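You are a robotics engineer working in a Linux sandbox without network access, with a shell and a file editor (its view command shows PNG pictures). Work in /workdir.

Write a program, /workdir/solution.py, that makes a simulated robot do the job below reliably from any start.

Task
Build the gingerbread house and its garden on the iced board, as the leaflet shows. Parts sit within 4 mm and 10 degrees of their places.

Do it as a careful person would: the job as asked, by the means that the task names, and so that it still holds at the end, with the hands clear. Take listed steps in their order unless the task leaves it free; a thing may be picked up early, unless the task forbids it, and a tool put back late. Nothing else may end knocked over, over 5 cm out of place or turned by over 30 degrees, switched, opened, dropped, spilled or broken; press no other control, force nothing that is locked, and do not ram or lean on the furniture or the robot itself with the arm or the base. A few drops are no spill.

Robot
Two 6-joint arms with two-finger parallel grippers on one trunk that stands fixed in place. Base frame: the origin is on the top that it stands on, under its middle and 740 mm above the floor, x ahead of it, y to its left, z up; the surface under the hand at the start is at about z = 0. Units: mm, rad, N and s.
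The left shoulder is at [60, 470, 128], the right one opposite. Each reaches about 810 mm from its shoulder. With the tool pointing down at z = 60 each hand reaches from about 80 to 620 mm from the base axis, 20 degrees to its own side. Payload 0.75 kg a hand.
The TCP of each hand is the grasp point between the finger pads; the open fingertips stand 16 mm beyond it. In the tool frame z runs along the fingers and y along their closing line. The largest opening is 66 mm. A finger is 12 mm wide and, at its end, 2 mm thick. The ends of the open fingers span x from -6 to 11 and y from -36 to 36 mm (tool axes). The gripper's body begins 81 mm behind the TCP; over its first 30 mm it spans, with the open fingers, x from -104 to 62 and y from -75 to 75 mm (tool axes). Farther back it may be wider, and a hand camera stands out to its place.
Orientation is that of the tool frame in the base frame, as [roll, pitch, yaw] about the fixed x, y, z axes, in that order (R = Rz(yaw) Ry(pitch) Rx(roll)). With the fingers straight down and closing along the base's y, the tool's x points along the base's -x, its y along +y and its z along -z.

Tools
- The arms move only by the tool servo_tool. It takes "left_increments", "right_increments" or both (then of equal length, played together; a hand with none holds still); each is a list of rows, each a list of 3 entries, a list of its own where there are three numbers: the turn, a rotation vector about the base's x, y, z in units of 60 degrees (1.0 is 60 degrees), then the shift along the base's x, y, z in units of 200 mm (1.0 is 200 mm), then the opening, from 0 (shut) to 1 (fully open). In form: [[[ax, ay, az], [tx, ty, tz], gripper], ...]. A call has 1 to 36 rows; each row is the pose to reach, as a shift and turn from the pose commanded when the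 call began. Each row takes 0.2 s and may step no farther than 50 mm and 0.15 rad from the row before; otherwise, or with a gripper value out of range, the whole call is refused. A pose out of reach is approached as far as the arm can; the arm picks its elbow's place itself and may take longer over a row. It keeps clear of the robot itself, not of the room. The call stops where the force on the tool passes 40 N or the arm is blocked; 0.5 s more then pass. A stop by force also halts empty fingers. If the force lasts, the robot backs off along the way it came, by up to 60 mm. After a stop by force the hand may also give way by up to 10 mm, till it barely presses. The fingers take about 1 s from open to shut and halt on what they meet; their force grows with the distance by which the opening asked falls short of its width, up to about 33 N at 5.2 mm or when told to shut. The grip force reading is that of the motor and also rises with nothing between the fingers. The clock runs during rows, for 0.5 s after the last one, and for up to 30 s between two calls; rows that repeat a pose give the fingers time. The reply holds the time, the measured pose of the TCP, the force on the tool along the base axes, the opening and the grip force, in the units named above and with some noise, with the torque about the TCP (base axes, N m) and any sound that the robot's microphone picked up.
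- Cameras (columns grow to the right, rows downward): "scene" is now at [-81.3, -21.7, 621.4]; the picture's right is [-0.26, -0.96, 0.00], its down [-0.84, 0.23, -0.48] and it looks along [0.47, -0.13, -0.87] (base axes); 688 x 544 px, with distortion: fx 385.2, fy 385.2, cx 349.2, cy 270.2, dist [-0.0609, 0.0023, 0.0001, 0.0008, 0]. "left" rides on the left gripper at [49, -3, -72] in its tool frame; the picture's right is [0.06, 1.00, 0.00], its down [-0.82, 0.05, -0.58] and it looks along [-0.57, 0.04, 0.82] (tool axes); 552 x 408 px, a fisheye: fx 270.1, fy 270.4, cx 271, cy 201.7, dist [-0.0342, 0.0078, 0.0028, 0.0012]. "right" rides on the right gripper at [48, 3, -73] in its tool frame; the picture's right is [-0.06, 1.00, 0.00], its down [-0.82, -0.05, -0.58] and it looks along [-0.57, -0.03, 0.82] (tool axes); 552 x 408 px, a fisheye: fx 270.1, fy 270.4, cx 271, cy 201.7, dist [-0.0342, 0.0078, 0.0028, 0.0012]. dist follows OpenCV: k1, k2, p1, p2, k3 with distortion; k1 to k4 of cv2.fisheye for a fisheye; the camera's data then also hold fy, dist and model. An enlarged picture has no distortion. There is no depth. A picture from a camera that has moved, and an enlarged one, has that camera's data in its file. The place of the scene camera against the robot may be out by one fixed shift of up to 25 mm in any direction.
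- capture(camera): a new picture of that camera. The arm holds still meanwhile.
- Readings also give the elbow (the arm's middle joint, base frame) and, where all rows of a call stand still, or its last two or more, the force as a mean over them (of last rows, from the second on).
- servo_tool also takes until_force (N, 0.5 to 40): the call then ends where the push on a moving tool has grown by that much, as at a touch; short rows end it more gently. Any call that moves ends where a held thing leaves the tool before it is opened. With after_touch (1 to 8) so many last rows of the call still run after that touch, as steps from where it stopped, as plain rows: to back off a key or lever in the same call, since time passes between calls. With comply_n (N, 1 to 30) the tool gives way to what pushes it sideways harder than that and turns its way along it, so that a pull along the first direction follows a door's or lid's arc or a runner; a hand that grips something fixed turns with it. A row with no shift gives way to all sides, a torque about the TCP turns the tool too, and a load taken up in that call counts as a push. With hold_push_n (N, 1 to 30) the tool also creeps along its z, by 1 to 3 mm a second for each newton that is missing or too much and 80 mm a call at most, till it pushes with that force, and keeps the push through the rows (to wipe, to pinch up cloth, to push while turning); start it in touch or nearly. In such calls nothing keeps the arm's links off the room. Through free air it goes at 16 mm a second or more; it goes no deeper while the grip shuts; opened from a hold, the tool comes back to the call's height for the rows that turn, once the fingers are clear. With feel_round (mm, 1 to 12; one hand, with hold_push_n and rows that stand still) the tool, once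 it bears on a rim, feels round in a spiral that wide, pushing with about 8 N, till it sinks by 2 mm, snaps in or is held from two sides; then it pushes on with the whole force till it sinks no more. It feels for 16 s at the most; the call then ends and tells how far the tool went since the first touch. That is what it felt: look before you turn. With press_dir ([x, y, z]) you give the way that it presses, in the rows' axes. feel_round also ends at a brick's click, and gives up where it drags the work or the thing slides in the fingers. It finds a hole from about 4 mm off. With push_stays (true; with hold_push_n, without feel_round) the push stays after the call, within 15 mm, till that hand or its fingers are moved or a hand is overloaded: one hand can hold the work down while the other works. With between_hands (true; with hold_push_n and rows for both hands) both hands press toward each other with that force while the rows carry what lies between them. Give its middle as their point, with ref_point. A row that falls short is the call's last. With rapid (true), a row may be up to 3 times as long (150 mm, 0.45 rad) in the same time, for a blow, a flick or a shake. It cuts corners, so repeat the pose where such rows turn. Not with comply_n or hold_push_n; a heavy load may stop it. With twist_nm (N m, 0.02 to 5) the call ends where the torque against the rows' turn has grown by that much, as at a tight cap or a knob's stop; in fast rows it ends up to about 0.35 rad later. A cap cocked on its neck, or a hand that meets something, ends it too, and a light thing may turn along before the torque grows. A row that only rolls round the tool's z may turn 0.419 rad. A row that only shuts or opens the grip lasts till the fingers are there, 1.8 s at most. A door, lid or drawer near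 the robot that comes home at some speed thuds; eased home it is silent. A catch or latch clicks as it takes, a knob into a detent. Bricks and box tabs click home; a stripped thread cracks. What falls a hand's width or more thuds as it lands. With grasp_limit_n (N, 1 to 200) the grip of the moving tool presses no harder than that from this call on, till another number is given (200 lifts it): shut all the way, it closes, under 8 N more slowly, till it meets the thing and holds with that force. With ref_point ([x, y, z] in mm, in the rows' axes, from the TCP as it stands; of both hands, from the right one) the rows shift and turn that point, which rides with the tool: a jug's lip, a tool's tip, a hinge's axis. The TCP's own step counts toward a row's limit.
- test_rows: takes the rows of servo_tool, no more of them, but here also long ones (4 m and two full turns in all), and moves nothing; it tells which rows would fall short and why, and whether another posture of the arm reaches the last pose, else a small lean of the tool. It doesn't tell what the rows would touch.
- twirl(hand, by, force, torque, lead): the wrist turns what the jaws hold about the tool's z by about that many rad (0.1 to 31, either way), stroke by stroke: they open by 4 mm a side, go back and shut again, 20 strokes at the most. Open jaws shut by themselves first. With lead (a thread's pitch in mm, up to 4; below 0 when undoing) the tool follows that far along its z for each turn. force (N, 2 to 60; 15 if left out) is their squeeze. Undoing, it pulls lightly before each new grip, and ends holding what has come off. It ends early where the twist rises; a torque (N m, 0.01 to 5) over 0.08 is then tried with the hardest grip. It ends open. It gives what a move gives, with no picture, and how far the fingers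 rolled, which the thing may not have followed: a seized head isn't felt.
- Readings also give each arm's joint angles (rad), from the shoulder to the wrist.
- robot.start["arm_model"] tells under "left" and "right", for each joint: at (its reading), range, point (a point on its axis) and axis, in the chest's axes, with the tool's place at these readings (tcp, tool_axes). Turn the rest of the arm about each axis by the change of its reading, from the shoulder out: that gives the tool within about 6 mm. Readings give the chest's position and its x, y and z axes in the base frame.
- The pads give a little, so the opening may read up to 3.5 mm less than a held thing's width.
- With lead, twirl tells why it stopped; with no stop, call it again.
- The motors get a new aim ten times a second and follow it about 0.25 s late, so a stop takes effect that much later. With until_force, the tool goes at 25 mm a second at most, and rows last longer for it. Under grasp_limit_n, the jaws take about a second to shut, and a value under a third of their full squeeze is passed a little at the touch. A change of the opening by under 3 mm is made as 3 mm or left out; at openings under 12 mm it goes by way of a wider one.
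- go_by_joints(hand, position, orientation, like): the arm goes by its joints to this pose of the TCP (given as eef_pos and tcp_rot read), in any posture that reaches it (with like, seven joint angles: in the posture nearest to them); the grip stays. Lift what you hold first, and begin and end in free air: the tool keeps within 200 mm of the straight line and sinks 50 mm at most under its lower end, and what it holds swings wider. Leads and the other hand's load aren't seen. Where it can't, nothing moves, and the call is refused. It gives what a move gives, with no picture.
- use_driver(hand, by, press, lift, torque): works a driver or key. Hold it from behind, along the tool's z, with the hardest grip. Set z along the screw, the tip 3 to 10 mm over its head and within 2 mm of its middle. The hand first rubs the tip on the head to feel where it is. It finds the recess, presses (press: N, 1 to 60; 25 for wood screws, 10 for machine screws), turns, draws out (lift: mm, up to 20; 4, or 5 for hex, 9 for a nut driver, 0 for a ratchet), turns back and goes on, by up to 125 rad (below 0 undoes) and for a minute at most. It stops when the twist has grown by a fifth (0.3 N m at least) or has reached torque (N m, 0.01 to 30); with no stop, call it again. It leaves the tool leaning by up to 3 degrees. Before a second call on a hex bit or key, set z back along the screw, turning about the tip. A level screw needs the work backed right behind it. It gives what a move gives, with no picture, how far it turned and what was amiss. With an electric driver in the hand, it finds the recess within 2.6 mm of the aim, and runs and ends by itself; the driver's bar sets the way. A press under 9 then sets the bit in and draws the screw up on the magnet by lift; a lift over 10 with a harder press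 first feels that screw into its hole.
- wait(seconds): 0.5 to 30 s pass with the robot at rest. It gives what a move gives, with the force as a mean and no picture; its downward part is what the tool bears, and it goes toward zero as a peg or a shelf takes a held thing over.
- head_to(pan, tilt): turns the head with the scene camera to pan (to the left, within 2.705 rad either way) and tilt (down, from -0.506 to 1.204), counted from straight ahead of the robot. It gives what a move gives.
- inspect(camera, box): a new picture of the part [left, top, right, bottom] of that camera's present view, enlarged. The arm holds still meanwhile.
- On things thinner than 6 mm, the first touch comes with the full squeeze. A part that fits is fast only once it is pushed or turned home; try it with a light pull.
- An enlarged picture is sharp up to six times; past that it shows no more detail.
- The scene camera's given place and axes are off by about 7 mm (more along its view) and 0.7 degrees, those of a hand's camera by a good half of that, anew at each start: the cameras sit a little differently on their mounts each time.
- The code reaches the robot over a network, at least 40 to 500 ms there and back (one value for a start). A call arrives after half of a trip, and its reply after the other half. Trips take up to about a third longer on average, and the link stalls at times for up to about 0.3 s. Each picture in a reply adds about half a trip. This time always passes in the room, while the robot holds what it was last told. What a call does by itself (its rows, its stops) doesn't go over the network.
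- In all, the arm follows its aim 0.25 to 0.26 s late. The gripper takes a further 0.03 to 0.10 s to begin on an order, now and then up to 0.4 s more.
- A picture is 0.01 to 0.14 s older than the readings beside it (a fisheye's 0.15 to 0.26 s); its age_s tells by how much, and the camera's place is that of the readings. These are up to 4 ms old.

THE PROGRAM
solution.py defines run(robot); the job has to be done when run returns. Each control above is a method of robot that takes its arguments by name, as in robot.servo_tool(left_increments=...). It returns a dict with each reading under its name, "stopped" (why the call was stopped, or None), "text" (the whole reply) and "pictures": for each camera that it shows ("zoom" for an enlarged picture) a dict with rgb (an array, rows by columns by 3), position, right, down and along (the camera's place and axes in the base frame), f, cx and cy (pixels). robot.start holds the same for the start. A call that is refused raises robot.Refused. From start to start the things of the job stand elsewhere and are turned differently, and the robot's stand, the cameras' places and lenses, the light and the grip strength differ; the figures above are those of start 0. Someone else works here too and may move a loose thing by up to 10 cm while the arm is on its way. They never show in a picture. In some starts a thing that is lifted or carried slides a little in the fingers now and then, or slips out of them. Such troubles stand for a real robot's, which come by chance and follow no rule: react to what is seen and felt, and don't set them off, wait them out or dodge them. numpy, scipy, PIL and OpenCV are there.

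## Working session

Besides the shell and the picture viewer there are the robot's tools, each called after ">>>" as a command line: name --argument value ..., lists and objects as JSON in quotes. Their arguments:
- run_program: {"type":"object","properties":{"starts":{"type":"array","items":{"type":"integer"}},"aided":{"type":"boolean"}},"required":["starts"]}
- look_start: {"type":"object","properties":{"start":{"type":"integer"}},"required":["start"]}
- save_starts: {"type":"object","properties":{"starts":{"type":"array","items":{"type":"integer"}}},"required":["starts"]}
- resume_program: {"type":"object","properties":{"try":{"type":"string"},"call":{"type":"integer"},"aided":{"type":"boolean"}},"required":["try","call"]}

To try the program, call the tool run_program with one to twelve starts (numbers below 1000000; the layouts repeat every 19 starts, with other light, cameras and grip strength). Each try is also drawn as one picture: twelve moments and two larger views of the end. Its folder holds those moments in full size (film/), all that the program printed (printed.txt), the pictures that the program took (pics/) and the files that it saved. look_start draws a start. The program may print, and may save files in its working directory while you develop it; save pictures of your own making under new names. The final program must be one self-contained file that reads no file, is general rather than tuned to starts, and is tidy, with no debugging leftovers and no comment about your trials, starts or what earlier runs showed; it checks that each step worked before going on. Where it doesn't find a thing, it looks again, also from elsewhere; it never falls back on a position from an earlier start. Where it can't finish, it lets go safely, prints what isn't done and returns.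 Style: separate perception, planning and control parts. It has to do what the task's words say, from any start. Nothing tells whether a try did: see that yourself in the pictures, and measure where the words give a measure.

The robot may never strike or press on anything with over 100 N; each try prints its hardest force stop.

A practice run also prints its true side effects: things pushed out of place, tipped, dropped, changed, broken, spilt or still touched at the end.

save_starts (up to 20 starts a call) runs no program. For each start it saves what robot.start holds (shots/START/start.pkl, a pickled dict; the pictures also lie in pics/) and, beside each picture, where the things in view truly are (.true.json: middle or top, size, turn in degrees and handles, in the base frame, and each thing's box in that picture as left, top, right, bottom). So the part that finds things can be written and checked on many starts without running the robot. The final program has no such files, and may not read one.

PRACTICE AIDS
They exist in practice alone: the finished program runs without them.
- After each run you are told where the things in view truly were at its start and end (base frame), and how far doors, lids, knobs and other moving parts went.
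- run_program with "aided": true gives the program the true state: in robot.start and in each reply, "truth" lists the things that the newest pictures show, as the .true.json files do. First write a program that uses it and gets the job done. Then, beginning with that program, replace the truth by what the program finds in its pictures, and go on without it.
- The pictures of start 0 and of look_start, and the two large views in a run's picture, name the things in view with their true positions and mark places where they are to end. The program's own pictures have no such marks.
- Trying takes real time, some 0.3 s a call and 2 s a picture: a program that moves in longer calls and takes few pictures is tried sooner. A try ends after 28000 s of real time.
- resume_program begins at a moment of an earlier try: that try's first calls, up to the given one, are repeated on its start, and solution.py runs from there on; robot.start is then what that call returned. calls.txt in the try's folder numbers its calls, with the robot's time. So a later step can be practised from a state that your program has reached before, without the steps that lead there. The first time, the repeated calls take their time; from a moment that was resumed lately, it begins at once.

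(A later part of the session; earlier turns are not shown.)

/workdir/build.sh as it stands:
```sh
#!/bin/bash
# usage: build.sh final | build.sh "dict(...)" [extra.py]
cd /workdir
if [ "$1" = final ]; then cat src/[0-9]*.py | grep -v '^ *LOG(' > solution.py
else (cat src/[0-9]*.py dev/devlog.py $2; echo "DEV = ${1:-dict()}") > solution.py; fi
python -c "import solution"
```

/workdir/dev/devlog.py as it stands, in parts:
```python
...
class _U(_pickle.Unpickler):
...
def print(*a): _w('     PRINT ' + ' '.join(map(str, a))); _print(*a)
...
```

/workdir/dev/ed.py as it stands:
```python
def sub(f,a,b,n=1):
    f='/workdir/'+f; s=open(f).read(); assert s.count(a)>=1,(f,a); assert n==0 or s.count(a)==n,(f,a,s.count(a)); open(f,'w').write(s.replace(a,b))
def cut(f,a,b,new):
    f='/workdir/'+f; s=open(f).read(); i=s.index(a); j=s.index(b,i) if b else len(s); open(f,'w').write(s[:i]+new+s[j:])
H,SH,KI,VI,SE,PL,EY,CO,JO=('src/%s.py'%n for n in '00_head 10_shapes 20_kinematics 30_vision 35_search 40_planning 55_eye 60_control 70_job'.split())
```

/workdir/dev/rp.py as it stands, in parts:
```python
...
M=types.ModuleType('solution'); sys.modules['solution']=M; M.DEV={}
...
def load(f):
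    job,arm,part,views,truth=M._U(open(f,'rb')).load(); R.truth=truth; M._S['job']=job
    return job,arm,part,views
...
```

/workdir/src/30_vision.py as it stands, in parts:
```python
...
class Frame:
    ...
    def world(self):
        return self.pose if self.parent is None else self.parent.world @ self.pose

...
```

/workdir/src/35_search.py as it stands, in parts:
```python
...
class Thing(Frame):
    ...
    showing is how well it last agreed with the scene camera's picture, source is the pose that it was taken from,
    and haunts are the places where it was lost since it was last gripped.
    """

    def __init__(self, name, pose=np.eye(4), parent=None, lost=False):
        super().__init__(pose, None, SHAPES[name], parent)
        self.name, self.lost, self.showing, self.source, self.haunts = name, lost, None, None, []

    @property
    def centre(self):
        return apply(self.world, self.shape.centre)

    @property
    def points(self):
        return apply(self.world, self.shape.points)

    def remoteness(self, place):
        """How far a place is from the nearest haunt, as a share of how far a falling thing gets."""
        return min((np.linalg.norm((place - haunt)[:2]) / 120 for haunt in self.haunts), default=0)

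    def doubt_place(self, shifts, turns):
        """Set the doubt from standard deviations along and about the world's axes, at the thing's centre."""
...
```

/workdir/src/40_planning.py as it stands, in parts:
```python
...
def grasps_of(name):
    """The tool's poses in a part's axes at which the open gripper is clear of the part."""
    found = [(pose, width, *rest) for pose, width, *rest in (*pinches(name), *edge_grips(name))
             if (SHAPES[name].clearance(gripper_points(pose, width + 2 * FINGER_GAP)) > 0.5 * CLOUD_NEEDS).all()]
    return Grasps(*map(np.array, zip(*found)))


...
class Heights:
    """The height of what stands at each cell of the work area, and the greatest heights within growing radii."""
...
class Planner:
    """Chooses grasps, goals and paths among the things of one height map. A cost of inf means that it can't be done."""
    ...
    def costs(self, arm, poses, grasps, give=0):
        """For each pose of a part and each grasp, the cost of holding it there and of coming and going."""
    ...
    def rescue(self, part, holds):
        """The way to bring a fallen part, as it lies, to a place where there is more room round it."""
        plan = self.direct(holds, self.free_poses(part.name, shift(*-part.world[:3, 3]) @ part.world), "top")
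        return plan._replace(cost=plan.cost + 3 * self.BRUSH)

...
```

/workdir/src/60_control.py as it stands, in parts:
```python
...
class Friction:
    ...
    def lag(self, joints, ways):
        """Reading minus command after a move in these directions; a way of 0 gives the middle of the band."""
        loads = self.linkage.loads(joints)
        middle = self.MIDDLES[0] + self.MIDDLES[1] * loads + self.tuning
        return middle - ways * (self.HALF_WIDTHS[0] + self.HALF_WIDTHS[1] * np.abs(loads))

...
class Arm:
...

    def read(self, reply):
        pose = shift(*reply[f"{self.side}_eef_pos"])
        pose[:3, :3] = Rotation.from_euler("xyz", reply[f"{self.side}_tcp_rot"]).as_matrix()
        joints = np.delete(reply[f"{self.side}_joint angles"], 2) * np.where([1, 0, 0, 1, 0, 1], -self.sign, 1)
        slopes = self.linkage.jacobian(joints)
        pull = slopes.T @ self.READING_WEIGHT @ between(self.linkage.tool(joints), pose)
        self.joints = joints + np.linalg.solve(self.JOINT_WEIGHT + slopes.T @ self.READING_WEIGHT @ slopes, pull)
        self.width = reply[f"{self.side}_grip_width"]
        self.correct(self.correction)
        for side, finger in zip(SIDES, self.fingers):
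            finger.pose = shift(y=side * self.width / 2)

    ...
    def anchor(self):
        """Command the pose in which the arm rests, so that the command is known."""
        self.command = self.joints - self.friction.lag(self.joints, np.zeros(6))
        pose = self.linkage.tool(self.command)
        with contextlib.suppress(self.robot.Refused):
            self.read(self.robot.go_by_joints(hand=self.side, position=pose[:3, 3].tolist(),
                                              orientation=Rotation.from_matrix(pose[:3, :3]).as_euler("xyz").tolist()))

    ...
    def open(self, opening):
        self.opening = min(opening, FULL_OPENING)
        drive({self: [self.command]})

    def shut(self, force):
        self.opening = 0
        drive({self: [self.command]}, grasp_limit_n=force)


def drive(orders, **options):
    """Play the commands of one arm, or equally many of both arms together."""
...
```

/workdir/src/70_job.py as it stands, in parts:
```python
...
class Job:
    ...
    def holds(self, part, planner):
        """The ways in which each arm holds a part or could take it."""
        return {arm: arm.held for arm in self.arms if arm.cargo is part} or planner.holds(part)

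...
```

>>> run_program --starts '[159,160,162,163,164,165,166,167,168,171,173,180]' --aided true

```text
start 159: the program ran to its end; ended at 502 s after 289 calls; force stops 0; side effects: none; picture: runs/043_start159/film.png
truly, at the start (base frame, mm): iced cake board middle [369.0, 20.0, 11.0], turned -93.0 degrees; window gable middle [414.0, 292.0, 62.0], turned -73.0 degrees; door gable middle [373.0, 281.0, 62.0], turned -73.0 degrees; gingerbread wall middle [293.0, 257.0, 40.0], turned -73.0 degrees; gingerbread wall middle [333.0, 269.0, 40.0], turned -73.0 degrees; gingerbread roof middle [130.0, 97.0, 10.0], turned -4.0 degrees; gingerbread roof middle [76.0, 247.0, 10.0], turned -31.0 degrees; gingerbread chimney middle [266.0, 457.0, 20.0], turned 19.0 degrees; gingerbread tree middle [406.0, -216.0, 50.0], turned -95.0 degrees; gingerbread tree middle [448.0, -220.0, 50.0], turned -95.0 degrees; gingerbread man middle [364.0, -213.0, 44.0], turned -95.0 degrees; sugar snowman middle [114.0, -42.0, 24.0], turned -115.0 degrees; gingerbread fence middle [281.0, -206.0, 29.0], turned -95.0 degrees; gingerbread fence middle [323.0, -209.0, 29.0], turned -95.0 degrees; red gumdrop middle [217.0, -131.0, 9.0], turned 85.0 degrees; red gumdrop middle [331.0, -337.0, 9.0], turned -45.0 degrees
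truly, at the end (base frame, mm): iced cake board middle [369.0, 20.0, 11.0], turned -93.0 degrees; window gable middle [414.0, 292.0, 62.0], turned -73.0 degrees; door gable middle [373.0, 281.0, 62.0], turned -73.0 degrees; gingerbread wall middle [293.0, 257.0, 40.0], turned -73.0 degrees; gingerbread wall middle [333.0, 269.0, 40.0], turned -73.0 degrees; gingerbread roof middle [130.0, 99.0, 10.0], turned -4.0 degrees; gingerbread roof middle [76.0, 243.0, 10.0], turned -32.0 degrees; gingerbread chimney middle [266.0, 457.0, 20.0], turned 19.0 degrees; gingerbread tree middle [406.0, -216.0, 50.0], turned -95.0 degrees; gingerbread tree middle [448.0, -220.0, 50.0], turned -95.0 degrees; gingerbread man middle [364.0, -213.0, 44.0], turned -95.0 degrees; sugar snowman middle [113.0, -44.0, 24.0], turned -116.0 degrees; gingerbread fence middle [281.0, -206.0, 29.0], turned -95.0 degrees; gingerbread fence middle [323.0, -209.0, 29.0], turned -95.0 degrees; red gumdrop middle [216.0, -132.0, 9.0], turned 86.0 degrees; red gumdrop middle [328.0, -337.0, 9.0], turned -45.0 degrees
real 696 s, robot calls 624 s, cpu 42 s

start 160: the program ran to its end; ended at 475 s after 290 calls; force stops 0; side effects: none; picture: runs/043_start160/film.png
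truly, at the start (base frame, mm): iced cake board middle [368.0, -36.0, 11.0], turned -92.0 degrees; window gable middle [484.0, 223.0, 62.0], turned -82.0 degrees; door gable middle [442.0, 218.0, 62.0], turned -82.0 degrees; gingerbread wall middle [359.0, 206.0, 40.0], turned -82.0 degrees; gingerbread wall middle [401.0, 212.0, 40.0], turned -82.0 degrees; gingerbread roof middle [241.0, 166.0, 10.0], turned -79.0 degrees; gingerbread roof middle [199.0, 359.0, 10.0], turned 155.0 degrees; gingerbread chimney middle [391.0, 369.0, 20.0], turned 159.0 degrees; gingerbread tree middle [395.0, -242.0, 50.0], turned -90.0 degrees; gingerbread tree middle [437.0, -242.0, 50.0], turned -90.0 degrees; gingerbread man middle [353.0, -242.0, 44.0], turned -90.0 degrees; sugar snowman middle [399.0, -379.0, 24.0], turned 116.0 degrees; gingerbread fence middle [269.0, -242.0, 29.0], turned -90.0 degrees; gingerbread fence middle [311.0, -242.0, 29.0], turned -90.0 degrees; red gumdrop middle [207.0, 59.0, 9.0], turned -149.0 degrees; red gumdrop middle [178.0, -113.0, 9.0], turned 76.0 degrees
truly, at the end (base frame, mm): iced cake board middle [368.0, -36.0, 11.0], turned -92.0 degrees; window gable middle [484.0, 223.0, 62.0], turned -82.0 degrees; door gable middle [442.0, 218.0, 62.0], turned -82.0 degrees; gingerbread wall middle [359.0, 206.0, 40.0], turned -82.0 degrees; gingerbread wall middle [401.0, 212.0, 40.0], turned -82.0 degrees; gingerbread roof middle [236.0, 166.0, 10.0], turned -79.0 degrees; gingerbread roof middle [198.0, 359.0, 10.0], turned 155.0 degrees; gingerbread chimney middle [391.0, 369.0, 20.0], turned 159.0 degrees; gingerbread tree middle [395.0, -242.0, 50.0], turned -90.0 degrees; gingerbread tree middle [437.0, -242.0, 50.0], turned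 -90.0 degrees; gingerbread man middle [353.0, -242.0, 44.0], turned -90.0 degrees; sugar snowman middle [400.0, -379.0, 24.0], turned 115.0 degrees; gingerbread fence middle [269.0, -242.0, 29.0], turned -90.0 degrees; gingerbread fence middle [311.0, -242.0, 29.0], turned -90.0 degrees; red gumdrop middle [206.0, 60.0, 9.0], turned -150.0 degrees; red gumdrop middle [177.0, -113.0, 9.0], turned 76.0 degrees
real 674 s, robot calls 609 s, cpu 41 s

start 162: the program ran to its end; ended at 582 s after 289 calls; force stops 0; side effects: none; picture: runs/043_start162/film.png
truly, at the start (base frame, mm): iced cake board middle [405.0, -33.0, 11.0], turned -89.0 degrees; window gable middle [444.0, 201.0, 62.0], turned -88.0 degrees; door gable middle [402.0, 200.0, 62.0], turned -88.0 degrees; gingerbread wall middle [318.0, 198.0, 40.0], turned -88.0 degrees; gingerbread wall middle [360.0, 199.0, 40.0], turned -88.0 degrees; gingerbread roof middle [175.0, -23.0, 10.0], turned -157.0 degrees; gingerbread roof middle [115.0, 238.0, 10.0], turned -139.0 degrees; gingerbread chimney middle [240.0, 185.0, 20.0], turned -139.0 degrees; gingerbread tree middle [429.0, -246.0, 50.0], turned -89.0 degrees; gingerbread tree middle [471.0, -245.0, 50.0], turned -89.0 degrees; gingerbread man middle [387.0, -246.0, 44.0], turned -89.0 degrees; sugar snowman middle [205.0, -391.0, 24.0], turned 111.0 degrees; gingerbread fence middle [303.0, -247.0, 29.0], turned -89.0 degrees; gingerbread fence middle [345.0, -247.0, 29.0], turned -89.0 degrees; red gumdrop middle [354.0, -376.0, 9.0], turned 85.0 degrees; red gumdrop middle [259.0, -195.0, 9.0], turned -81.0 degrees
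truly, at the end (base frame, mm): iced cake board middle [405.0, -33.0, 11.0], turned -89.0 degrees; window gable middle [444.0, 201.0, 62.0], turned -88.0 degrees; door gable middle [402.0, 200.0, 62.0], turned -88.0 degrees; gingerbread wall middle [318.0, 198.0, 40.0], turned -88.0 degrees; gingerbread wall middle [360.0, 199.0, 40.0], turned -88.0 degrees; gingerbread roof middle [174.0, -22.0, 10.0], turned -157.0 degrees; gingerbread roof middle [113.0, 239.0, 10.0], turned -139.0 degrees; gingerbread chimney middle [240.0, 185.0, 20.0], turned -139.0 degrees; gingerbread tree middle [429.0, -246.0, 50.0], turned -89.0 degrees; gingerbread tree middle [471.0, -245.0, 50.0], turned -89.0 degrees; gingerbread man middle [387.0, -246.0, 44.0], turned -89.0 degrees; sugar snowman middle [208.0, -393.0, 24.0], turned 110.0 degrees; gingerbread fence middle [303.0, -247.0, 29.0], turned -89.0 degrees; gingerbread fence middle [345.0, -247.0, 29.0], turned -89.0 degrees; red gumdrop middle [355.0, -376.0, 9.0], turned 85.0 degrees; red gumdrop middle [259.0, -195.0, 9.0], turned -80.0 degrees
real 725 s, robot calls 653 s, cpu 41 s

start 163: the program ran to its end; ended at 436 s after 274 calls; force stops 0; side effects: none; picture: runs/043_start163/film.png
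truly, at the start (base frame, mm): iced cake board middle [383.0, 62.0, 11.0], turned -91.0 degrees; window gable middle [395.0, 284.0, 62.0], turned -111.0 degrees; door gable middle [356.0, 299.0, 62.0], turned -111.0 degrees; gingerbread wall middle [277.0, 329.0, 40.0], turned -111.0 degrees; gingerbread wall middle [316.0, 314.0, 40.0], turned -111.0 degrees; gingerbread roof middle [152.0, 191.0, 10.0], turned 90.0 degrees; gingerbread roof middle [456.0, 466.0, 10.0], turned -89.0 degrees; gingerbread chimney middle [492.0, 298.0, 20.0], turned 82.0 degrees; gingerbread tree middle [443.0, -131.0, 50.0], turned -92.0 degrees; gingerbread tree middle [485.0, -132.0, 50.0], turned -92.0 degrees; gingerbread man middle [401.0, -129.0, 44.0], turned -92.0 degrees; sugar snowman middle [324.0, -220.0, 24.0], turned 75.0 degrees; gingerbread fence middle [317.0, -127.0, 29.0], turned -92.0 degrees; gingerbread fence middle [359.0, -128.0, 29.0], turned -92.0 degrees; red gumdrop middle [487.0, -288.0, 9.0], turned 123.0 degrees; red gumdrop middle [232.0, -91.0, 9.0], turned 124.0 degrees
truly, at the end (base frame, mm): iced cake board middle [383.0, 62.0, 11.0], turned -91.0 degrees; window gable middle [395.0, 284.0, 62.0], turned -111.0 degrees; door gable middle [356.0, 299.0, 62.0], turned -111.0 degrees; gingerbread wall middle [277.0, 329.0, 40.0], turned -111.0 degrees; gingerbread wall middle [316.0, 314.0, 40.0], turned -111.0 degrees; gingerbread roof middle [152.0, 191.0, 10.0], turned 90.0 degrees; gingerbread roof middle [455.0, 467.0, 10.0], turned -89.0 degrees; gingerbread chimney middle [492.0, 298.0, 20.0], turned 82.0 degrees; gingerbread tree middle [443.0, -131.0, 50.0], turned -92.0 degrees; gingerbread tree middle [485.0, -132.0, 50.0], turned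 -92.0 degrees; gingerbread man middle [401.0, -129.0, 44.0], turned -92.0 degrees; sugar snowman middle [324.0, -222.0, 24.0], turned 74.0 degrees; gingerbread fence middle [317.0, -127.0, 29.0], turned -92.0 degrees; gingerbread fence middle [359.0, -128.0, 29.0], turned -92.0 degrees; red gumdrop middle [486.0, -288.0, 9.0], turned 123.0 degrees; red gumdrop middle [231.0, -91.0, 9.0], turned 124.0 degrees
real 618 s, robot calls 541 s, cpu 41 s

start 164: the program ran to its end; ended at 490 s after 290 calls; force stops 0; side effects: none; picture: runs/043_start164/film.png
truly, at the start (base frame, mm): iced cake board middle [392.0, -49.0, 11.0], turned -91.0 degrees; window gable middle [459.0, 187.0, 62.0], turned -100.0 degrees; door gable middle [418.0, 194.0, 62.0], turned -100.0 degrees; gingerbread wall middle [335.0, 208.0, 40.0], turned -100.0 degrees; gingerbread wall middle [377.0, 201.0, 40.0], turned -100.0 degrees; gingerbread roof middle [145.0, 64.0, 10.0], turned -22.0 degrees; gingerbread roof middle [216.0, 294.0, 10.0], turned -6.0 degrees; gingerbread chimney middle [397.0, 392.0, 20.0], turned 42.0 degrees; gingerbread tree middle [428.0, -234.0, 50.0], turned -90.0 degrees; gingerbread tree middle [470.0, -234.0, 50.0], turned -90.0 degrees; gingerbread man middle [386.0, -234.0, 44.0], turned -90.0 degrees; sugar snowman middle [415.0, -300.0, 24.0], turned -89.0 degrees; gingerbread fence middle [302.0, -233.0, 29.0], turned -90.0 degrees; gingerbread fence middle [344.0, -233.0, 29.0], turned -90.0 degrees; red gumdrop middle [127.0, -310.0, 9.0], turned 139.0 degrees; red gumdrop middle [227.0, -96.0, 9.0], turned 157.0 degrees
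truly, at the end (base frame, mm): iced cake board middle [392.0, -49.0, 11.0], turned -91.0 degrees; window gable middle [459.0, 187.0, 62.0], turned -100.0 degrees; door gable middle [418.0, 194.0, 62.0], turned -100.0 degrees; gingerbread wall middle [335.0, 208.0, 40.0], turned -100.0 degrees; gingerbread wall middle [377.0, 201.0, 40.0], turned -100.0 degrees; gingerbread roof middle [140.0, 59.0, 10.0], turned -22.0 degrees; gingerbread roof middle [216.0, 296.0, 10.0], turned -6.0 degrees; gingerbread chimney middle [397.0, 392.0, 20.0], turned 42.0 degrees; gingerbread tree middle [428.0, -234.0, 50.0], turned -90.0 degrees; gingerbread tree middle [470.0, -234.0, 50.0], turned -90.0 degrees; gingerbread man middle [386.0, -234.0, 44.0], turned -90.0 degrees; sugar snowman middle [415.0, -300.0, 24.0], turned -89.0 degrees; gingerbread fence middle [302.0, -233.0, 29.0], turned -90.0 degrees; gingerbread fence middle [344.0, -233.0, 29.0], turned -90.0 degrees; red gumdrop middle [128.0, -311.0, 9.0], turned 139.0 degrees; red gumdrop middle [225.0, -98.0, 9.0], turned 157.0 degrees
real 681 s, robot calls 598 s, cpu 42 s

start 165: the program ran to its end; ended at 501 s after 285 calls; force stops 0; side effects: none; picture: runs/043_start165/film.png
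truly, at the start (base frame, mm): iced cake board middle [372.0, 70.0, 11.0], turned -91.0 degrees; window gable middle [439.0, 298.0, 62.0], turned -92.0 degrees; door gable middle [397.0, 300.0, 62.0], turned -92.0 degrees; gingerbread wall middle [313.0, 303.0, 40.0], turned -92.0 degrees; gingerbread wall middle [355.0, 302.0, 40.0], turned -92.0 degrees; gingerbread roof middle [88.0, 149.0, 10.0], turned -49.0 degrees; gingerbread roof middle [241.0, 457.0, 10.0], turned -136.0 degrees; gingerbread chimney middle [496.0, 427.0, 20.0], turned -62.0 degrees; gingerbread tree middle [460.0, -135.0, 50.0], turned -90.0 degrees; gingerbread tree middle [502.0, -135.0, 50.0], turned -90.0 degrees; gingerbread man middle [418.0, -135.0, 44.0], turned -90.0 degrees; sugar snowman middle [592.0, -213.0, 24.0], turned -75.0 degrees; gingerbread fence middle [334.0, -135.0, 29.0], turned -90.0 degrees; gingerbread fence middle [376.0, -135.0, 29.0], turned -90.0 degrees; red gumdrop middle [167.0, 49.0, 9.0], turned 136.0 degrees; red gumdrop middle [214.0, -31.0, 9.0], turned 139.0 degrees
truly, at the end (base frame, mm): iced cake board middle [372.0, 70.0, 11.0], turned -91.0 degrees; window gable middle [439.0, 298.0, 62.0], turned -92.0 degrees; door gable middle [397.0, 300.0, 62.0], turned -92.0 degrees; gingerbread wall middle [313.0, 303.0, 40.0], turned -92.0 degrees; gingerbread wall middle [355.0, 302.0, 40.0], turned -92.0 degrees; gingerbread roof middle [88.0, 149.0, 10.0], turned -49.0 degrees; gingerbread roof middle [241.0, 456.0, 10.0], turned -135.0 degrees; gingerbread chimney middle [496.0, 427.0, 20.0], turned -62.0 degrees; gingerbread tree middle [460.0, -135.0, 50.0], turned -90.0 degrees; gingerbread tree middle [502.0, -135.0, 50.0], turned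 -90.0 degrees; gingerbread man middle [418.0, -135.0, 44.0], turned -90.0 degrees; sugar snowman middle [593.0, -214.0, 24.0], turned -74.0 degrees; gingerbread fence middle [334.0, -135.0, 29.0], turned -90.0 degrees; gingerbread fence middle [376.0, -135.0, 29.0], turned -90.0 degrees; red gumdrop middle [167.0, 51.0, 9.0], turned 136.0 degrees; red gumdrop middle [177.0, 26.0, 9.0], turned 148.0 degrees
real 701 s, robot calls 630 s, cpu 41 s

start 166: the program ran to its end; ended at 493 s after 290 calls; force stops 0; side effects: none; picture: runs/043_start166/film.png
truly, at the start (base frame, mm): iced cake board middle [313.0, -98.0, 11.0], turned -87.0 degrees; window gable middle [452.0, 149.0, 62.0], turned -84.0 degrees; door gable middle [410.0, 145.0, 62.0], turned -84.0 degrees; gingerbread wall middle [327.0, 136.0, 40.0], turned -84.0 degrees; gingerbread wall middle [368.0, 140.0, 40.0], turned -84.0 degrees; gingerbread roof middle [205.0, 157.0, 10.0], turned 109.0 degrees; gingerbread roof middle [199.0, 306.0, 10.0], turned -177.0 degrees; gingerbread chimney middle [345.0, 245.0, 20.0], turned -146.0 degrees; gingerbread tree middle [410.0, -285.0, 50.0], turned -90.0 degrees; gingerbread tree middle [452.0, -285.0, 50.0], turned -90.0 degrees; gingerbread man middle [368.0, -285.0, 44.0], turned -90.0 degrees; sugar snowman middle [220.0, -350.0, 24.0], turned 44.0 degrees; gingerbread fence middle [284.0, -285.0, 29.0], turned -90.0 degrees; gingerbread fence middle [326.0, -285.0, 29.0], turned -90.0 degrees; red gumdrop middle [109.0, -21.0, 9.0], turned -95.0 degrees; red gumdrop middle [501.0, -329.0, 9.0], turned 136.0 degrees
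truly, at the end (base frame, mm): iced cake board middle [313.0, -98.0, 11.0], turned -87.0 degrees; window gable middle [452.0, 149.0, 62.0], turned -84.0 degrees; door gable middle [410.0, 145.0, 62.0], turned -84.0 degrees; gingerbread wall middle [327.0, 136.0, 40.0], turned -84.0 degrees; gingerbread wall middle [368.0, 140.0, 40.0], turned -84.0 degrees; gingerbread roof middle [199.0, 156.0, 10.0], turned 109.0 degrees; gingerbread roof middle [199.0, 306.0, 10.0], turned -177.0 degrees; gingerbread chimney middle [345.0, 245.0, 20.0], turned -146.0 degrees; gingerbread tree middle [410.0, -285.0, 50.0], turned -90.0 degrees; gingerbread tree middle [452.0, -285.0, 50.0], turned -90.0 degrees; gingerbread man middle [368.0, -285.0, 44.0], turned -90.0 degrees; sugar snowman middle [220.0, -350.0, 24.0], turned 45.0 degrees; gingerbread fence middle [284.0, -285.0, 29.0], turned -90.0 degrees; gingerbread fence middle [326.0, -285.0, 29.0], turned -90.0 degrees; red gumdrop middle [109.0, -20.0, 9.0], turned -95.0 degrees; red gumdrop middle [501.0, -328.0, 9.0], turned 136.0 degrees
real 700 s, robot calls 627 s, cpu 42 s

start 167: the program ran to its end; ended at 559 s after 290 calls; force stops 0; side effects: none; picture: runs/043_start167/film.png
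truly, at the start (base frame, mm): iced cake board middle [387.0, -86.0, 11.0], turned -84.0 degrees; window gable middle [443.0, 169.0, 62.0], turned -86.0 degrees; door gable middle [401.0, 166.0, 62.0], turned -86.0 degrees; gingerbread wall middle [317.0, 160.0, 40.0], turned -86.0 degrees; gingerbread wall middle [359.0, 163.0, 40.0], turned -86.0 degrees; gingerbread roof middle [128.0, 25.0, 10.0], turned -168.0 degrees; gingerbread roof middle [140.0, 261.0, 10.0], turned 81.0 degrees; gingerbread chimney middle [351.0, 296.0, 20.0], turned -77.0 degrees; gingerbread tree middle [445.0, -322.0, 50.0], turned -90.0 degrees; gingerbread tree middle [487.0, -322.0, 50.0], turned -90.0 degrees; gingerbread man middle [403.0, -322.0, 44.0], turned -90.0 degrees; sugar snowman middle [548.0, -361.0, 24.0], turned 43.0 degrees; gingerbread fence middle [319.0, -322.0, 29.0], turned -90.0 degrees; gingerbread fence middle [361.0, -322.0, 29.0], turned -90.0 degrees; red gumdrop middle [166.0, -160.0, 9.0], turned 41.0 degrees; red gumdrop middle [475.0, -449.0, 9.0], turned 59.0 degrees
truly, at the end (base frame, mm): iced cake board middle [387.0, -86.0, 11.0], turned -84.0 degrees; window gable middle [443.0, 169.0, 62.0], turned -86.0 degrees; door gable middle [401.0, 166.0, 62.0], turned -86.0 degrees; gingerbread wall middle [317.0, 160.0, 40.0], turned -86.0 degrees; gingerbread wall middle [359.0, 163.0, 40.0], turned -86.0 degrees; gingerbread roof middle [128.0, 26.0, 10.0], turned -167.0 degrees; gingerbread roof middle [140.0, 261.0, 10.0], turned 81.0 degrees; gingerbread chimney middle [351.0, 296.0, 20.0], turned -77.0 degrees; gingerbread tree middle [445.0, -322.0, 50.0], turned -90.0 degrees; gingerbread tree middle [487.0, -322.0, 50.0], turned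 -90.0 degrees; gingerbread man middle [403.0, -322.0, 44.0], turned -90.0 degrees; sugar snowman middle [547.0, -362.0, 24.0], turned 43.0 degrees; gingerbread fence middle [319.0, -322.0, 29.0], turned -90.0 degrees; gingerbread fence middle [361.0, -322.0, 29.0], turned -90.0 degrees; red gumdrop middle [165.0, -160.0, 9.0], turned 41.0 degrees; red gumdrop middle [476.0, -450.0, 9.0], turned 59.0 degrees
real 713 s, robot calls 638 s, cpu 42 s

start 168: the program ran to its end; ended at 482 s after 290 calls; force stops 0; side effects: none; picture: runs/043_start168/film.png
truly, at the start (base frame, mm): iced cake board middle [370.0, -85.0, 11.0], turned -90.0 degrees; window gable middle [502.0, 160.0, 62.0], turned -94.0 degrees; door gable middle [460.0, 163.0, 62.0], turned -94.0 degrees; gingerbread wall middle [376.0, 169.0, 40.0], turned -94.0 degrees; gingerbread wall middle [418.0, 166.0, 40.0], turned -94.0 degrees; gingerbread roof middle [172.0, 34.0, 10.0], turned 157.0 degrees; gingerbread roof middle [239.0, 291.0, 10.0], turned -140.0 degrees; gingerbread chimney middle [643.0, 181.0, 20.0], turned -176.0 degrees; gingerbread tree middle [444.0, -302.0, 50.0], turned -92.0 degrees; gingerbread tree middle [486.0, -304.0, 50.0], turned -92.0 degrees; gingerbread man middle [402.0, -300.0, 44.0], turned -92.0 degrees; sugar snowman middle [185.0, -184.0, 24.0], turned 1.0 degrees; gingerbread fence middle [318.0, -297.0, 29.0], turned -92.0 degrees; gingerbread fence middle [360.0, -299.0, 29.0], turned -92.0 degrees; red gumdrop middle [278.0, -332.0, 9.0], turned -92.0 degrees; red gumdrop middle [189.0, -75.0, 9.0], turned -2.0 degrees
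truly, at the end (base frame, mm): iced cake board middle [370.0, -85.0, 11.0], turned -90.0 degrees; window gable middle [502.0, 160.0, 62.0], turned -94.0 degrees; door gable middle [460.0, 163.0, 62.0], turned -94.0 degrees; gingerbread wall middle [376.0, 169.0, 40.0], turned -94.0 degrees; gingerbread wall middle [418.0, 166.0, 40.0], turned -94.0 degrees; gingerbread roof middle [168.0, 33.0, 10.0], turned 157.0 degrees; gingerbread roof middle [243.0, 286.0, 10.0], turned -140.0 degrees; gingerbread chimney middle [643.0, 181.0, 20.0], turned -176.0 degrees; gingerbread tree middle [444.0, -302.0, 50.0], turned -92.0 degrees; gingerbread tree middle [486.0, -304.0, 50.0], turned -92.0 degrees; gingerbread man middle [402.0, -300.0, 44.0], turned -92.0 degrees; sugar snowman middle [185.0, -184.0, 24.0], turned 2.0 degrees; gingerbread fence middle [318.0, -297.0, 29.0], turned -92.0 degrees; gingerbread fence middle [360.0, -299.0, 29.0], turned -92.0 degrees; red gumdrop middle [207.0, -307.0, 9.0], turned -102.0 degrees; red gumdrop middle [191.0, -74.0, 9.0], turned -2.0 degrees
real 668 s, robot calls 584 s, cpu 42 s

start 171: the program ran to its end; ended at 483 s after 275 calls; force stops 0; side effects: none; picture: runs/043_start171/film.png
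truly, at the start (base frame, mm): iced cake board middle [342.0, -131.0, 11.0], turned 87.0 degrees; window gable middle [492.0, 106.0, 62.0], turned -94.0 degrees; door gable middle [450.0, 109.0, 62.0], turned -94.0 degrees; gingerbread wall middle [366.0, 115.0, 40.0], turned -94.0 degrees; gingerbread wall middle [408.0, 112.0, 40.0], turned -94.0 degrees; gingerbread roof middle [263.0, 96.0, 10.0], turned -104.0 degrees; gingerbread roof middle [193.0, 260.0, 10.0], turned -89.0 degrees; gingerbread chimney middle [97.0, 31.0, 20.0], turned 159.0 degrees; gingerbread tree middle [432.0, -332.0, 50.0], turned -95.0 degrees; gingerbread tree middle [474.0, -335.0, 50.0], turned -95.0 degrees; gingerbread man middle [390.0, -328.0, 44.0], turned -95.0 degrees; sugar snowman middle [138.0, -251.0, 24.0], turned -139.0 degrees; gingerbread fence middle [307.0, -321.0, 29.0], turned -95.0 degrees; gingerbread fence middle [349.0, -325.0, 29.0], turned -95.0 degrees; red gumdrop middle [212.0, -531.0, 9.0], turned -11.0 degrees; red gumdrop middle [179.0, -83.0, 9.0], turned -99.0 degrees
truly, at the end (base frame, mm): iced cake board middle [342.0, -131.0, 11.0], turned 87.0 degrees; window gable middle [492.0, 106.0, 62.0], turned -94.0 degrees; door gable middle [450.0, 109.0, 62.0], turned -94.0 degrees; gingerbread wall middle [366.0, 115.0, 40.0], turned -94.0 degrees; gingerbread wall middle [408.0, 112.0, 40.0], turned -94.0 degrees; gingerbread roof middle [255.0, 96.0, 10.0], turned -104.0 degrees; gingerbread roof middle [97.0, 283.0, 10.0], turned -96.0 degrees; gingerbread chimney middle [97.0, 31.0, 20.0], turned 159.0 degrees; gingerbread tree middle [432.0, -332.0, 50.0], turned -95.0 degrees; gingerbread tree middle [474.0, -335.0, 50.0], turned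 -95.0 degrees; gingerbread man middle [390.0, -328.0, 44.0], turned -95.0 degrees; sugar snowman middle [138.0, -251.0, 24.0], turned -139.0 degrees; gingerbread fence middle [307.0, -321.0, 29.0], turned -95.0 degrees; gingerbread fence middle [349.0, -325.0, 29.0], turned -95.0 degrees; red gumdrop middle [211.0, -531.0, 9.0], turned -11.0 degrees; red gumdrop middle [176.0, -88.0, 9.0], turned -100.0 degrees
real 656 s, robot calls 579 s, cpu 42 s

start 173: the program ran to its end; ended at 469 s after 274 calls; force stops 0; side effects: none; picture: runs/043_start173/film.png
truly, at the start (base frame, mm): iced cake board middle [194.0, -145.0, 11.0], turned -93.0 degrees; window gable middle [463.0, 84.0, 62.0], turned -84.0 degrees; door gable middle [422.0, 79.0, 62.0], turned -84.0 degrees; gingerbread wall middle [338.0, 70.0, 40.0], turned -84.0 degrees; gingerbread wall middle [380.0, 75.0, 40.0], turned -84.0 degrees; gingerbread roof middle [413.0, 237.0, 10.0], turned -5.0 degrees; gingerbread roof middle [78.0, 129.0, 10.0], turned -86.0 degrees; gingerbread chimney middle [293.0, 258.0, 20.0], turned -70.0 degrees; gingerbread tree middle [459.0, -352.0, 50.0], turned -96.0 degrees; gingerbread tree middle [501.0, -356.0, 50.0], turned -96.0 degrees; gingerbread man middle [418.0, -347.0, 44.0], turned -96.0 degrees; sugar snowman middle [436.0, -206.0, 24.0], turned 97.0 degrees; gingerbread fence middle [334.0, -338.0, 29.0], turned -96.0 degrees; gingerbread fence middle [376.0, -343.0, 29.0], turned -96.0 degrees; red gumdrop middle [182.0, -319.0, 9.0], turned -10.0 degrees; red gumdrop middle [422.0, -58.0, 9.0], turned -92.0 degrees
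truly, at the end (base frame, mm): iced cake board middle [194.0, -145.0, 11.0], turned -93.0 degrees; window gable middle [463.0, 84.0, 62.0], turned -84.0 degrees; door gable middle [422.0, 79.0, 62.0], turned -84.0 degrees; gingerbread wall middle [338.0, 70.0, 40.0], turned -84.0 degrees; gingerbread wall middle [380.0, 75.0, 40.0], turned -84.0 degrees; gingerbread roof middle [412.0, 241.0, 10.0], turned -4.0 degrees; gingerbread roof middle [20.0, 101.0, 10.0], turned -84.0 degrees; gingerbread chimney middle [293.0, 258.0, 20.0], turned -70.0 degrees; gingerbread tree middle [459.0, -352.0, 50.0], turned -96.0 degrees; gingerbread tree middle [501.0, -356.0, 50.0], turned -96.0 degrees; gingerbread man middle [418.0, -347.0, 44.0], turned -96.0 degrees; sugar snowman middle [436.0, -208.0, 24.0], turned 97.0 degrees; gingerbread fence middle [334.0, -338.0, 29.0], turned -96.0 degrees; gingerbread fence middle [376.0, -343.0, 29.0], turned -96.0 degrees; red gumdrop middle [182.0, -319.0, 9.0], turned -10.0 degrees; red gumdrop middle [421.0, -58.0, 9.0], turned -92.0 degrees
real 652 s, robot calls 569 s, cpu 42 s

start 180: the program ran to its end; ended at 503 s after 298 calls; force stops 0; side effects: none; picture: runs/043_start180/film.png
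truly, at the start (base frame, mm): iced cake board middle [209.0, -47.0, 11.0], turned -91.0 degrees; window gable middle [493.0, 217.0, 62.0], turned -97.0 degrees; door gable middle [451.0, 222.0, 62.0], turned -97.0 degrees; gingerbread wall middle [368.0, 232.0, 40.0], turned -97.0 degrees; gingerbread wall middle [409.0, 227.0, 40.0], turned -97.0 degrees; gingerbread roof middle [240.0, 159.0, 10.0], turned -101.0 degrees; gingerbread roof middle [255.0, 323.0, 10.0], turned -114.0 degrees; gingerbread chimney middle [449.0, 370.0, 20.0], turned -7.0 degrees; gingerbread tree middle [460.0, -235.0, 50.0], turned -90.0 degrees; gingerbread tree middle [502.0, -235.0, 50.0], turned -90.0 degrees; gingerbread man middle [418.0, -235.0, 44.0], turned -90.0 degrees; sugar snowman middle [432.0, -24.0, 24.0], turned 88.0 degrees; gingerbread fence middle [334.0, -235.0, 29.0], turned -90.0 degrees; gingerbread fence middle [376.0, -235.0, 29.0], turned -90.0 degrees; red gumdrop middle [354.0, 26.0, 9.0], turned -7.0 degrees; red gumdrop middle [287.0, -302.0, 9.0], turned -14.0 degrees
truly, at the end (base frame, mm): iced cake board middle [209.0, -47.0, 11.0], turned -91.0 degrees; window gable middle [493.0, 217.0, 62.0], turned -97.0 degrees; door gable middle [451.0, 222.0, 62.0], turned -97.0 degrees; gingerbread wall middle [368.0, 232.0, 40.0], turned -97.0 degrees; gingerbread wall middle [409.0, 227.0, 40.0], turned -97.0 degrees; gingerbread roof middle [238.0, 159.0, 10.0], turned -101.0 degrees; gingerbread roof middle [257.0, 323.0, 10.0], turned -114.0 degrees; gingerbread chimney middle [449.0, 370.0, 20.0], turned -7.0 degrees; gingerbread tree middle [460.0, -235.0, 50.0], turned -90.0 degrees; gingerbread tree middle [502.0, -235.0, 50.0], turned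 -90.0 degrees; gingerbread man middle [418.0, -235.0, 44.0], turned -90.0 degrees; sugar snowman middle [433.0, -25.0, 24.0], turned 88.0 degrees; gingerbread fence middle [334.0, -235.0, 29.0], turned -90.0 degrees; gingerbread fence middle [376.0, -235.0, 29.0], turned -90.0 degrees; red gumdrop middle [356.0, 29.0, 9.0], turned -8.0 degrees; red gumdrop middle [286.0, -303.0, 9.0], turned -15.0 degrees
real 692 s, robot calls 612 s, cpu 43 s
```

```bash
cd /workdir; cat > dev/easean.py <<'E'
import glob,numpy as np,sys
np.set_printoptions(suppress=True,precision=2,linewidth=200)
rows=[]
for p in sorted(glob.glob('/workdir/runs/%s_*/log.txt'%sys.argv[1])):
    for l in open(p):
        if l.startswith('EASE'):
            nm,r=l[5:].split('|'); side,*v=r.split(); rows.append((nm,side,np.array(v,float)))
for kind in ('gum','snow','roof'):
  for sh in (0,.5,1):
    V=np.array([v for n,s,v in rows if kind in n and v[0]==sh]); a,b,c=V[:,2:5],V[:,5:8],V[:,8:11]
    print(kind,sh,len(V),'ease dz',np.percentile((b-a)[:,2],[0,5,50,95,100]),'| shut dz',np.percentile((c-b)[:,2],[0,5,50,95,100]),'| final z',np.percentile(c[:,2],[0,5,50,95,100]),'| xy',np.percentile(np.linalg.norm(c[:,:2],axis=1),[50,95,100]),'w',np.percentile(V[:,1],[0,5,50]))
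E
python dev/easean.py 043
```

```text
gum 0 71 ease dz [-1.46 -1.32 -0.46  0.16  3.13] | shut dz [-2.92 -1.79 -0.74 -0.06  1.79] | final z [-4.   -2.71 -1.26 -0.02  3.86] | xy [1.04 2.07 2.66] w [-2.  -1.9 -1.6]
gum 0.5 71 ease dz [-1.59 -1.14 -0.45 -0.15  0.82] | shut dz [-0.74 -0.35 -0.09  0.15  1.66] | final z [-1.93 -1.65 -0.49  0.43  1.52] | xy [0.84 1.69 1.98] w [-17.8  -2.   -1.6]
gum 1 70 ease dz [-1.83 -1.17 -0.41  0.31  4.58] | shut dz [-1.27 -0.08  0.15  0.49  1.89] | final z [-1.81 -1.58 -0.1   1.51  3.02] | xy [0.92 2.19 3.23] w [-2.1  -2.   -1.65]
snow 0 12 ease dz [-1.11 -1.01 -0.56  0.3   0.91] | shut dz [-2.53 -2.39 -0.71  1.42  3.42] | final z [-3.02 -2.54 -1.11  2.32  5.53] | xy [1.04 2.68 3.81] w [-1.   -0.95 -0.75]
snow 0.5 12 ease dz [-1.91 -1.49 -0.44  0.29  0.79] | shut dz [-0.39 -0.39 -0.12  0.24  0.48] | final z [-2.51 -2.17 -0.65  0.54  0.68] | xy [0.89 1.62 1.69] w [-1.   -0.95 -0.85]
snow 1 12 ease dz [-0.54 -0.5  -0.29  0.69  0.89] | shut dz [-0.13 -0.06  0.07  0.24  0.3 ] | final z [-1.1  -0.92 -0.42  0.52  0.54] | xy [0.93 1.89 2.35] w [-0.9 -0.9 -0.7]
roof 0 22 ease dz [-1.06 -1.02 -0.5  -0.17  0.12] | shut dz [-1.62 -0.9  -0.43  0.13  0.56] | final z [-1.06 -1.02 -0.61  0.2   0.24] | xy [1.14 1.69 1.94] w [-1.7  -1.59 -1.25]
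roof 0.5 22 ease dz [-1.18 -1.06 -0.31 -0.11 -0.04] | shut dz [-0.47 -0.38 -0.05  0.15  0.17] | final z [-0.96 -0.93 -0.01  0.82  1.23] | xy [0.94 1.57 2.36] w [-1.6 -1.5 -1.3]
roof 1 22 ease dz [-0.81 -0.7  -0.24 -0.    0.02] | shut dz [-0.08  0.02  0.15  0.53  0.55] | final z [-0.7  -0.67  0.23  1.4   2.2 ] | xy [0.97 1.47 1.53] w [-1.8 -1.7 -1.5]
```

```bash
cd /workdir; cat > /tmp/e.py <<'E'
exec(open('/workdir/dev/ed.py').read())
sub(CO,'''    def shut(self, force):
        self.opening = 0
''','''    def shut(self, force):
        """Shut the fingers. The command is eased first, or the joints would creep on towards it meanwhile."""
        drive({self: [(self.command + self.neutral) / 2]})
        self.opening = 0
''')
sub(CO,'''        self.command = self.joints - self.friction.lag(self.joints, np.zeros(6))
''','''        self.command = self.neutral
''')
sub(CO,'''    def read(self, reply):''','''    @property
    def neutral(self):
        """The command under which the joints rest where they are without the help of their friction."""
        return self.joints - self.friction.lag(self.joints, np.zeros(6))

    def read(self, reply):''')
E
python /tmp/e.py; ./build.sh "dict()"; ls runs/042_start159/fits | tail -3; python - <<'E'
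import cv2,pickle,numpy as np
a=cv2.imread('/workdir/runs/042_start159/fits/206.jpg'); cv2.imwrite('/workdir/v/a.png',a)
f=open('/workdir/runs/042_start159/truth.pkl','rb')
while True:
    try: n,T=pickle.load(f)
    except EOFError: break
    if n in (542,577): print(n,[(t['name'],t['centre'],t.get('tilt')) for t in T if 'gum' in t['name']])
E
cat dev/rp.py
```

```text
223.jpg
224.jpg
225.jpg
542 [('red gumdrop', [344.0, 47.0, 23.0], 0), ('red gumdrop', [343.0, -3.0, 23.0], 0)]
577 [('red gumdrop', [344.0, 47.0, 23.0], 0), ('red gumdrop', [342.0, -3.0, 23.0], 0)]
"""replay locate on saved shots: python dev/rp.py mode run[:n,n] ..."""
import sys, glob, os, types, pickle
src=''.join(open(f).read() for f in sorted(glob.glob('/workdir/src/[0-9]*.py')))+open('/workdir/dev/devlog.py').read()
M=types.ModuleType('solution'); sys.modules['solution']=M; M.DEV={}
exec(compile(src,'solution','exec'),M.__dict__); globals().update({k:v for k,v in M.__dict__.items() if not k.startswith('__') and k!='print'})
last={}
def LOG(tag,*a,fit=None,**k):
    last[tag.strip()]=(a,fit)
M.LOG=LOG
class R: truth=[]
M._S['robot']=R
def load(f):
    job,arm,part,views,truth=M._U(open(f,'rb')).load(); R.truth=truth; M._S['job']=job
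    return job,arm,part,views
def shots(specs):
    for s in specs:
        run,_,ns=s.partition(':')
        for d in sorted(glob.glob('/workdir/runs/'+run)):
            for f in ([f'{d}/shots/{int(n):03d}.pkl' for n in ns.split(',')] if ns else sorted(glob.glob(d+'/shots/*.pkl'))):
                yield os.path.basename(d).replace('start','')+':'+f[-7:-4],f
def mont(ims,sc=0.75):
    ims=[cv2.resize(im,None,fx=sc,fy=sc,interpolation=cv2.INTER_AREA) for im in ims]; rows=[[]]
    for im in ims:
        if sum(i.shape[1] for i in rows[-1])+im.shape[1]>1560 and rows[-1]: rows.append([])
        rows[-1].append(im)
    rows=[np.hstack(r) for r in rows]; W=max(r.shape[1] for r in rows)
    cv2.imwrite('/workdir/v/a.png',np.vstack([np.pad(r,((0,0),(0,W-r.shape[1]),(0,0))) for r in rows]))
def pic(fit,name):
    im=np.hstack([M._draw(fit,v) for v,_ in fit.sights]); cv2.putText(im,name,(4,22),0,.8,(0,255,255),2); return im
U=np.repeat([1,DEG],3)
if __name__=='__main__':
    mode=sys.argv[1]; ims=[]; shares=[]
    for name,f in shots(sys.argv[2:]):
        job,arm,part,views=load(f); held=part.parent in [a.tool for a in job.arms]; p0=part.pose.copy()
        seen=job.locate(arm,part,views); fit=last['locate'][1]
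        sup=[fit.support(part,v) for v in views]; dep=last['locate'][0][2]
        shares.append([m/max(s,1) if s>=20 else np.nan for m,s in sup]+[np.nan]*(2-len(sup)))
        odd=seen is not True or np.abs(dep[:3]).max()>2.2 or np.nanmin(shares[-1])<0.65
        if mode!='odd' or odd: print(name,part.name,'held' if held else 'rest',seen,dep,last.pop('seek',[['']])[0][0],' '.join('%d/%d'%s for s in sup),M._true(part))
        if mode=='pic': ims.append(pic(fit,name))
    print('n',len(shares),'quantiles',np.nanpercentile(shares,[2,10,50],axis=0).T.round(2).tolist())
    if ims: mont(ims)
```

View /workdir/v/a.png

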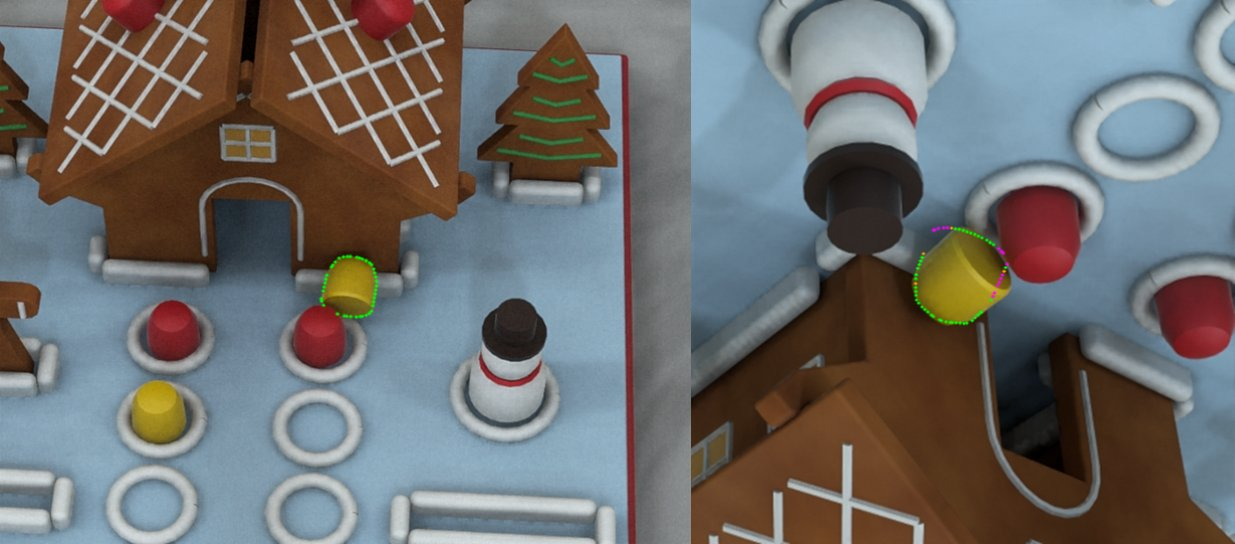

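```bash
cd /workdir/dev; export OMP_NUM_THREADS=1; ls ../runs/042_start159/state | sort -n | tail -12 | tr '\n' ' '; cat > t1.py <<'E'
from rp import *
job=M._U(open('/workdir/runs/042_start159/state/588.pkl','rb')).load()
part=next(p for p in job.scene.known if p.haunts and 'yellow' in p.name); print(part.centre,np.degrees(np.arccos(part.world[2,2])),part.world[:3,2])
G=grasps_of(part.name)
near=sorted([t for t in job.scene.known if t is not part],key=lambda t:np.linalg.norm(t.centre-part.centre))[:5]
for wo in [None]+near:
    if wo is job.scene.board: continue
    bodies=[b for b in job.columns+job.scene.known if b is not part and b is not wo]
    pl=Planner(Heights(job.clutter,bodies),job.arms)
    print(wo and wo.name,[[int(np.isfinite(pl.costs(a,part.world[None],G,give)).sum()) for a in job.arms] for give in (0,3.5,5,7,10)], pl.rescue(part,pl.holds(part)).cost)
E
python t1.py
```

```text
473.pkl 499.pkl 526.pkl 545.pkl 570.pkl 580.pkl 588.pkl 596.pkl 604.pkl 612.pkl 620.pkl 628.pkl [354.1  -9.9  28.1] 31.05867553060846 [ 0.5 -0.2  0.9]
None [[0, 0], [0, 0], [0, 0], [0, 0], [0, 0]] inf
red gumdrop [[0, 0], [0, 0], [0, 0], [0, 0], [0, 0]] inf
door gable [[0, 0], [0, 0], [0, 0], [0, 0], [0, 0]] inf
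wall [[0, 0], [0, 0], [0, 0], [0, 0], [0, 0]] inf
red gumdrop [[0, 0], [0, 0], [0, 0], [0, 0], [0, 0]] inf
```

```bash
cd /workdir; ./build.sh "dict()"; cp -r src src_bak10
```

```text
(no output)
```

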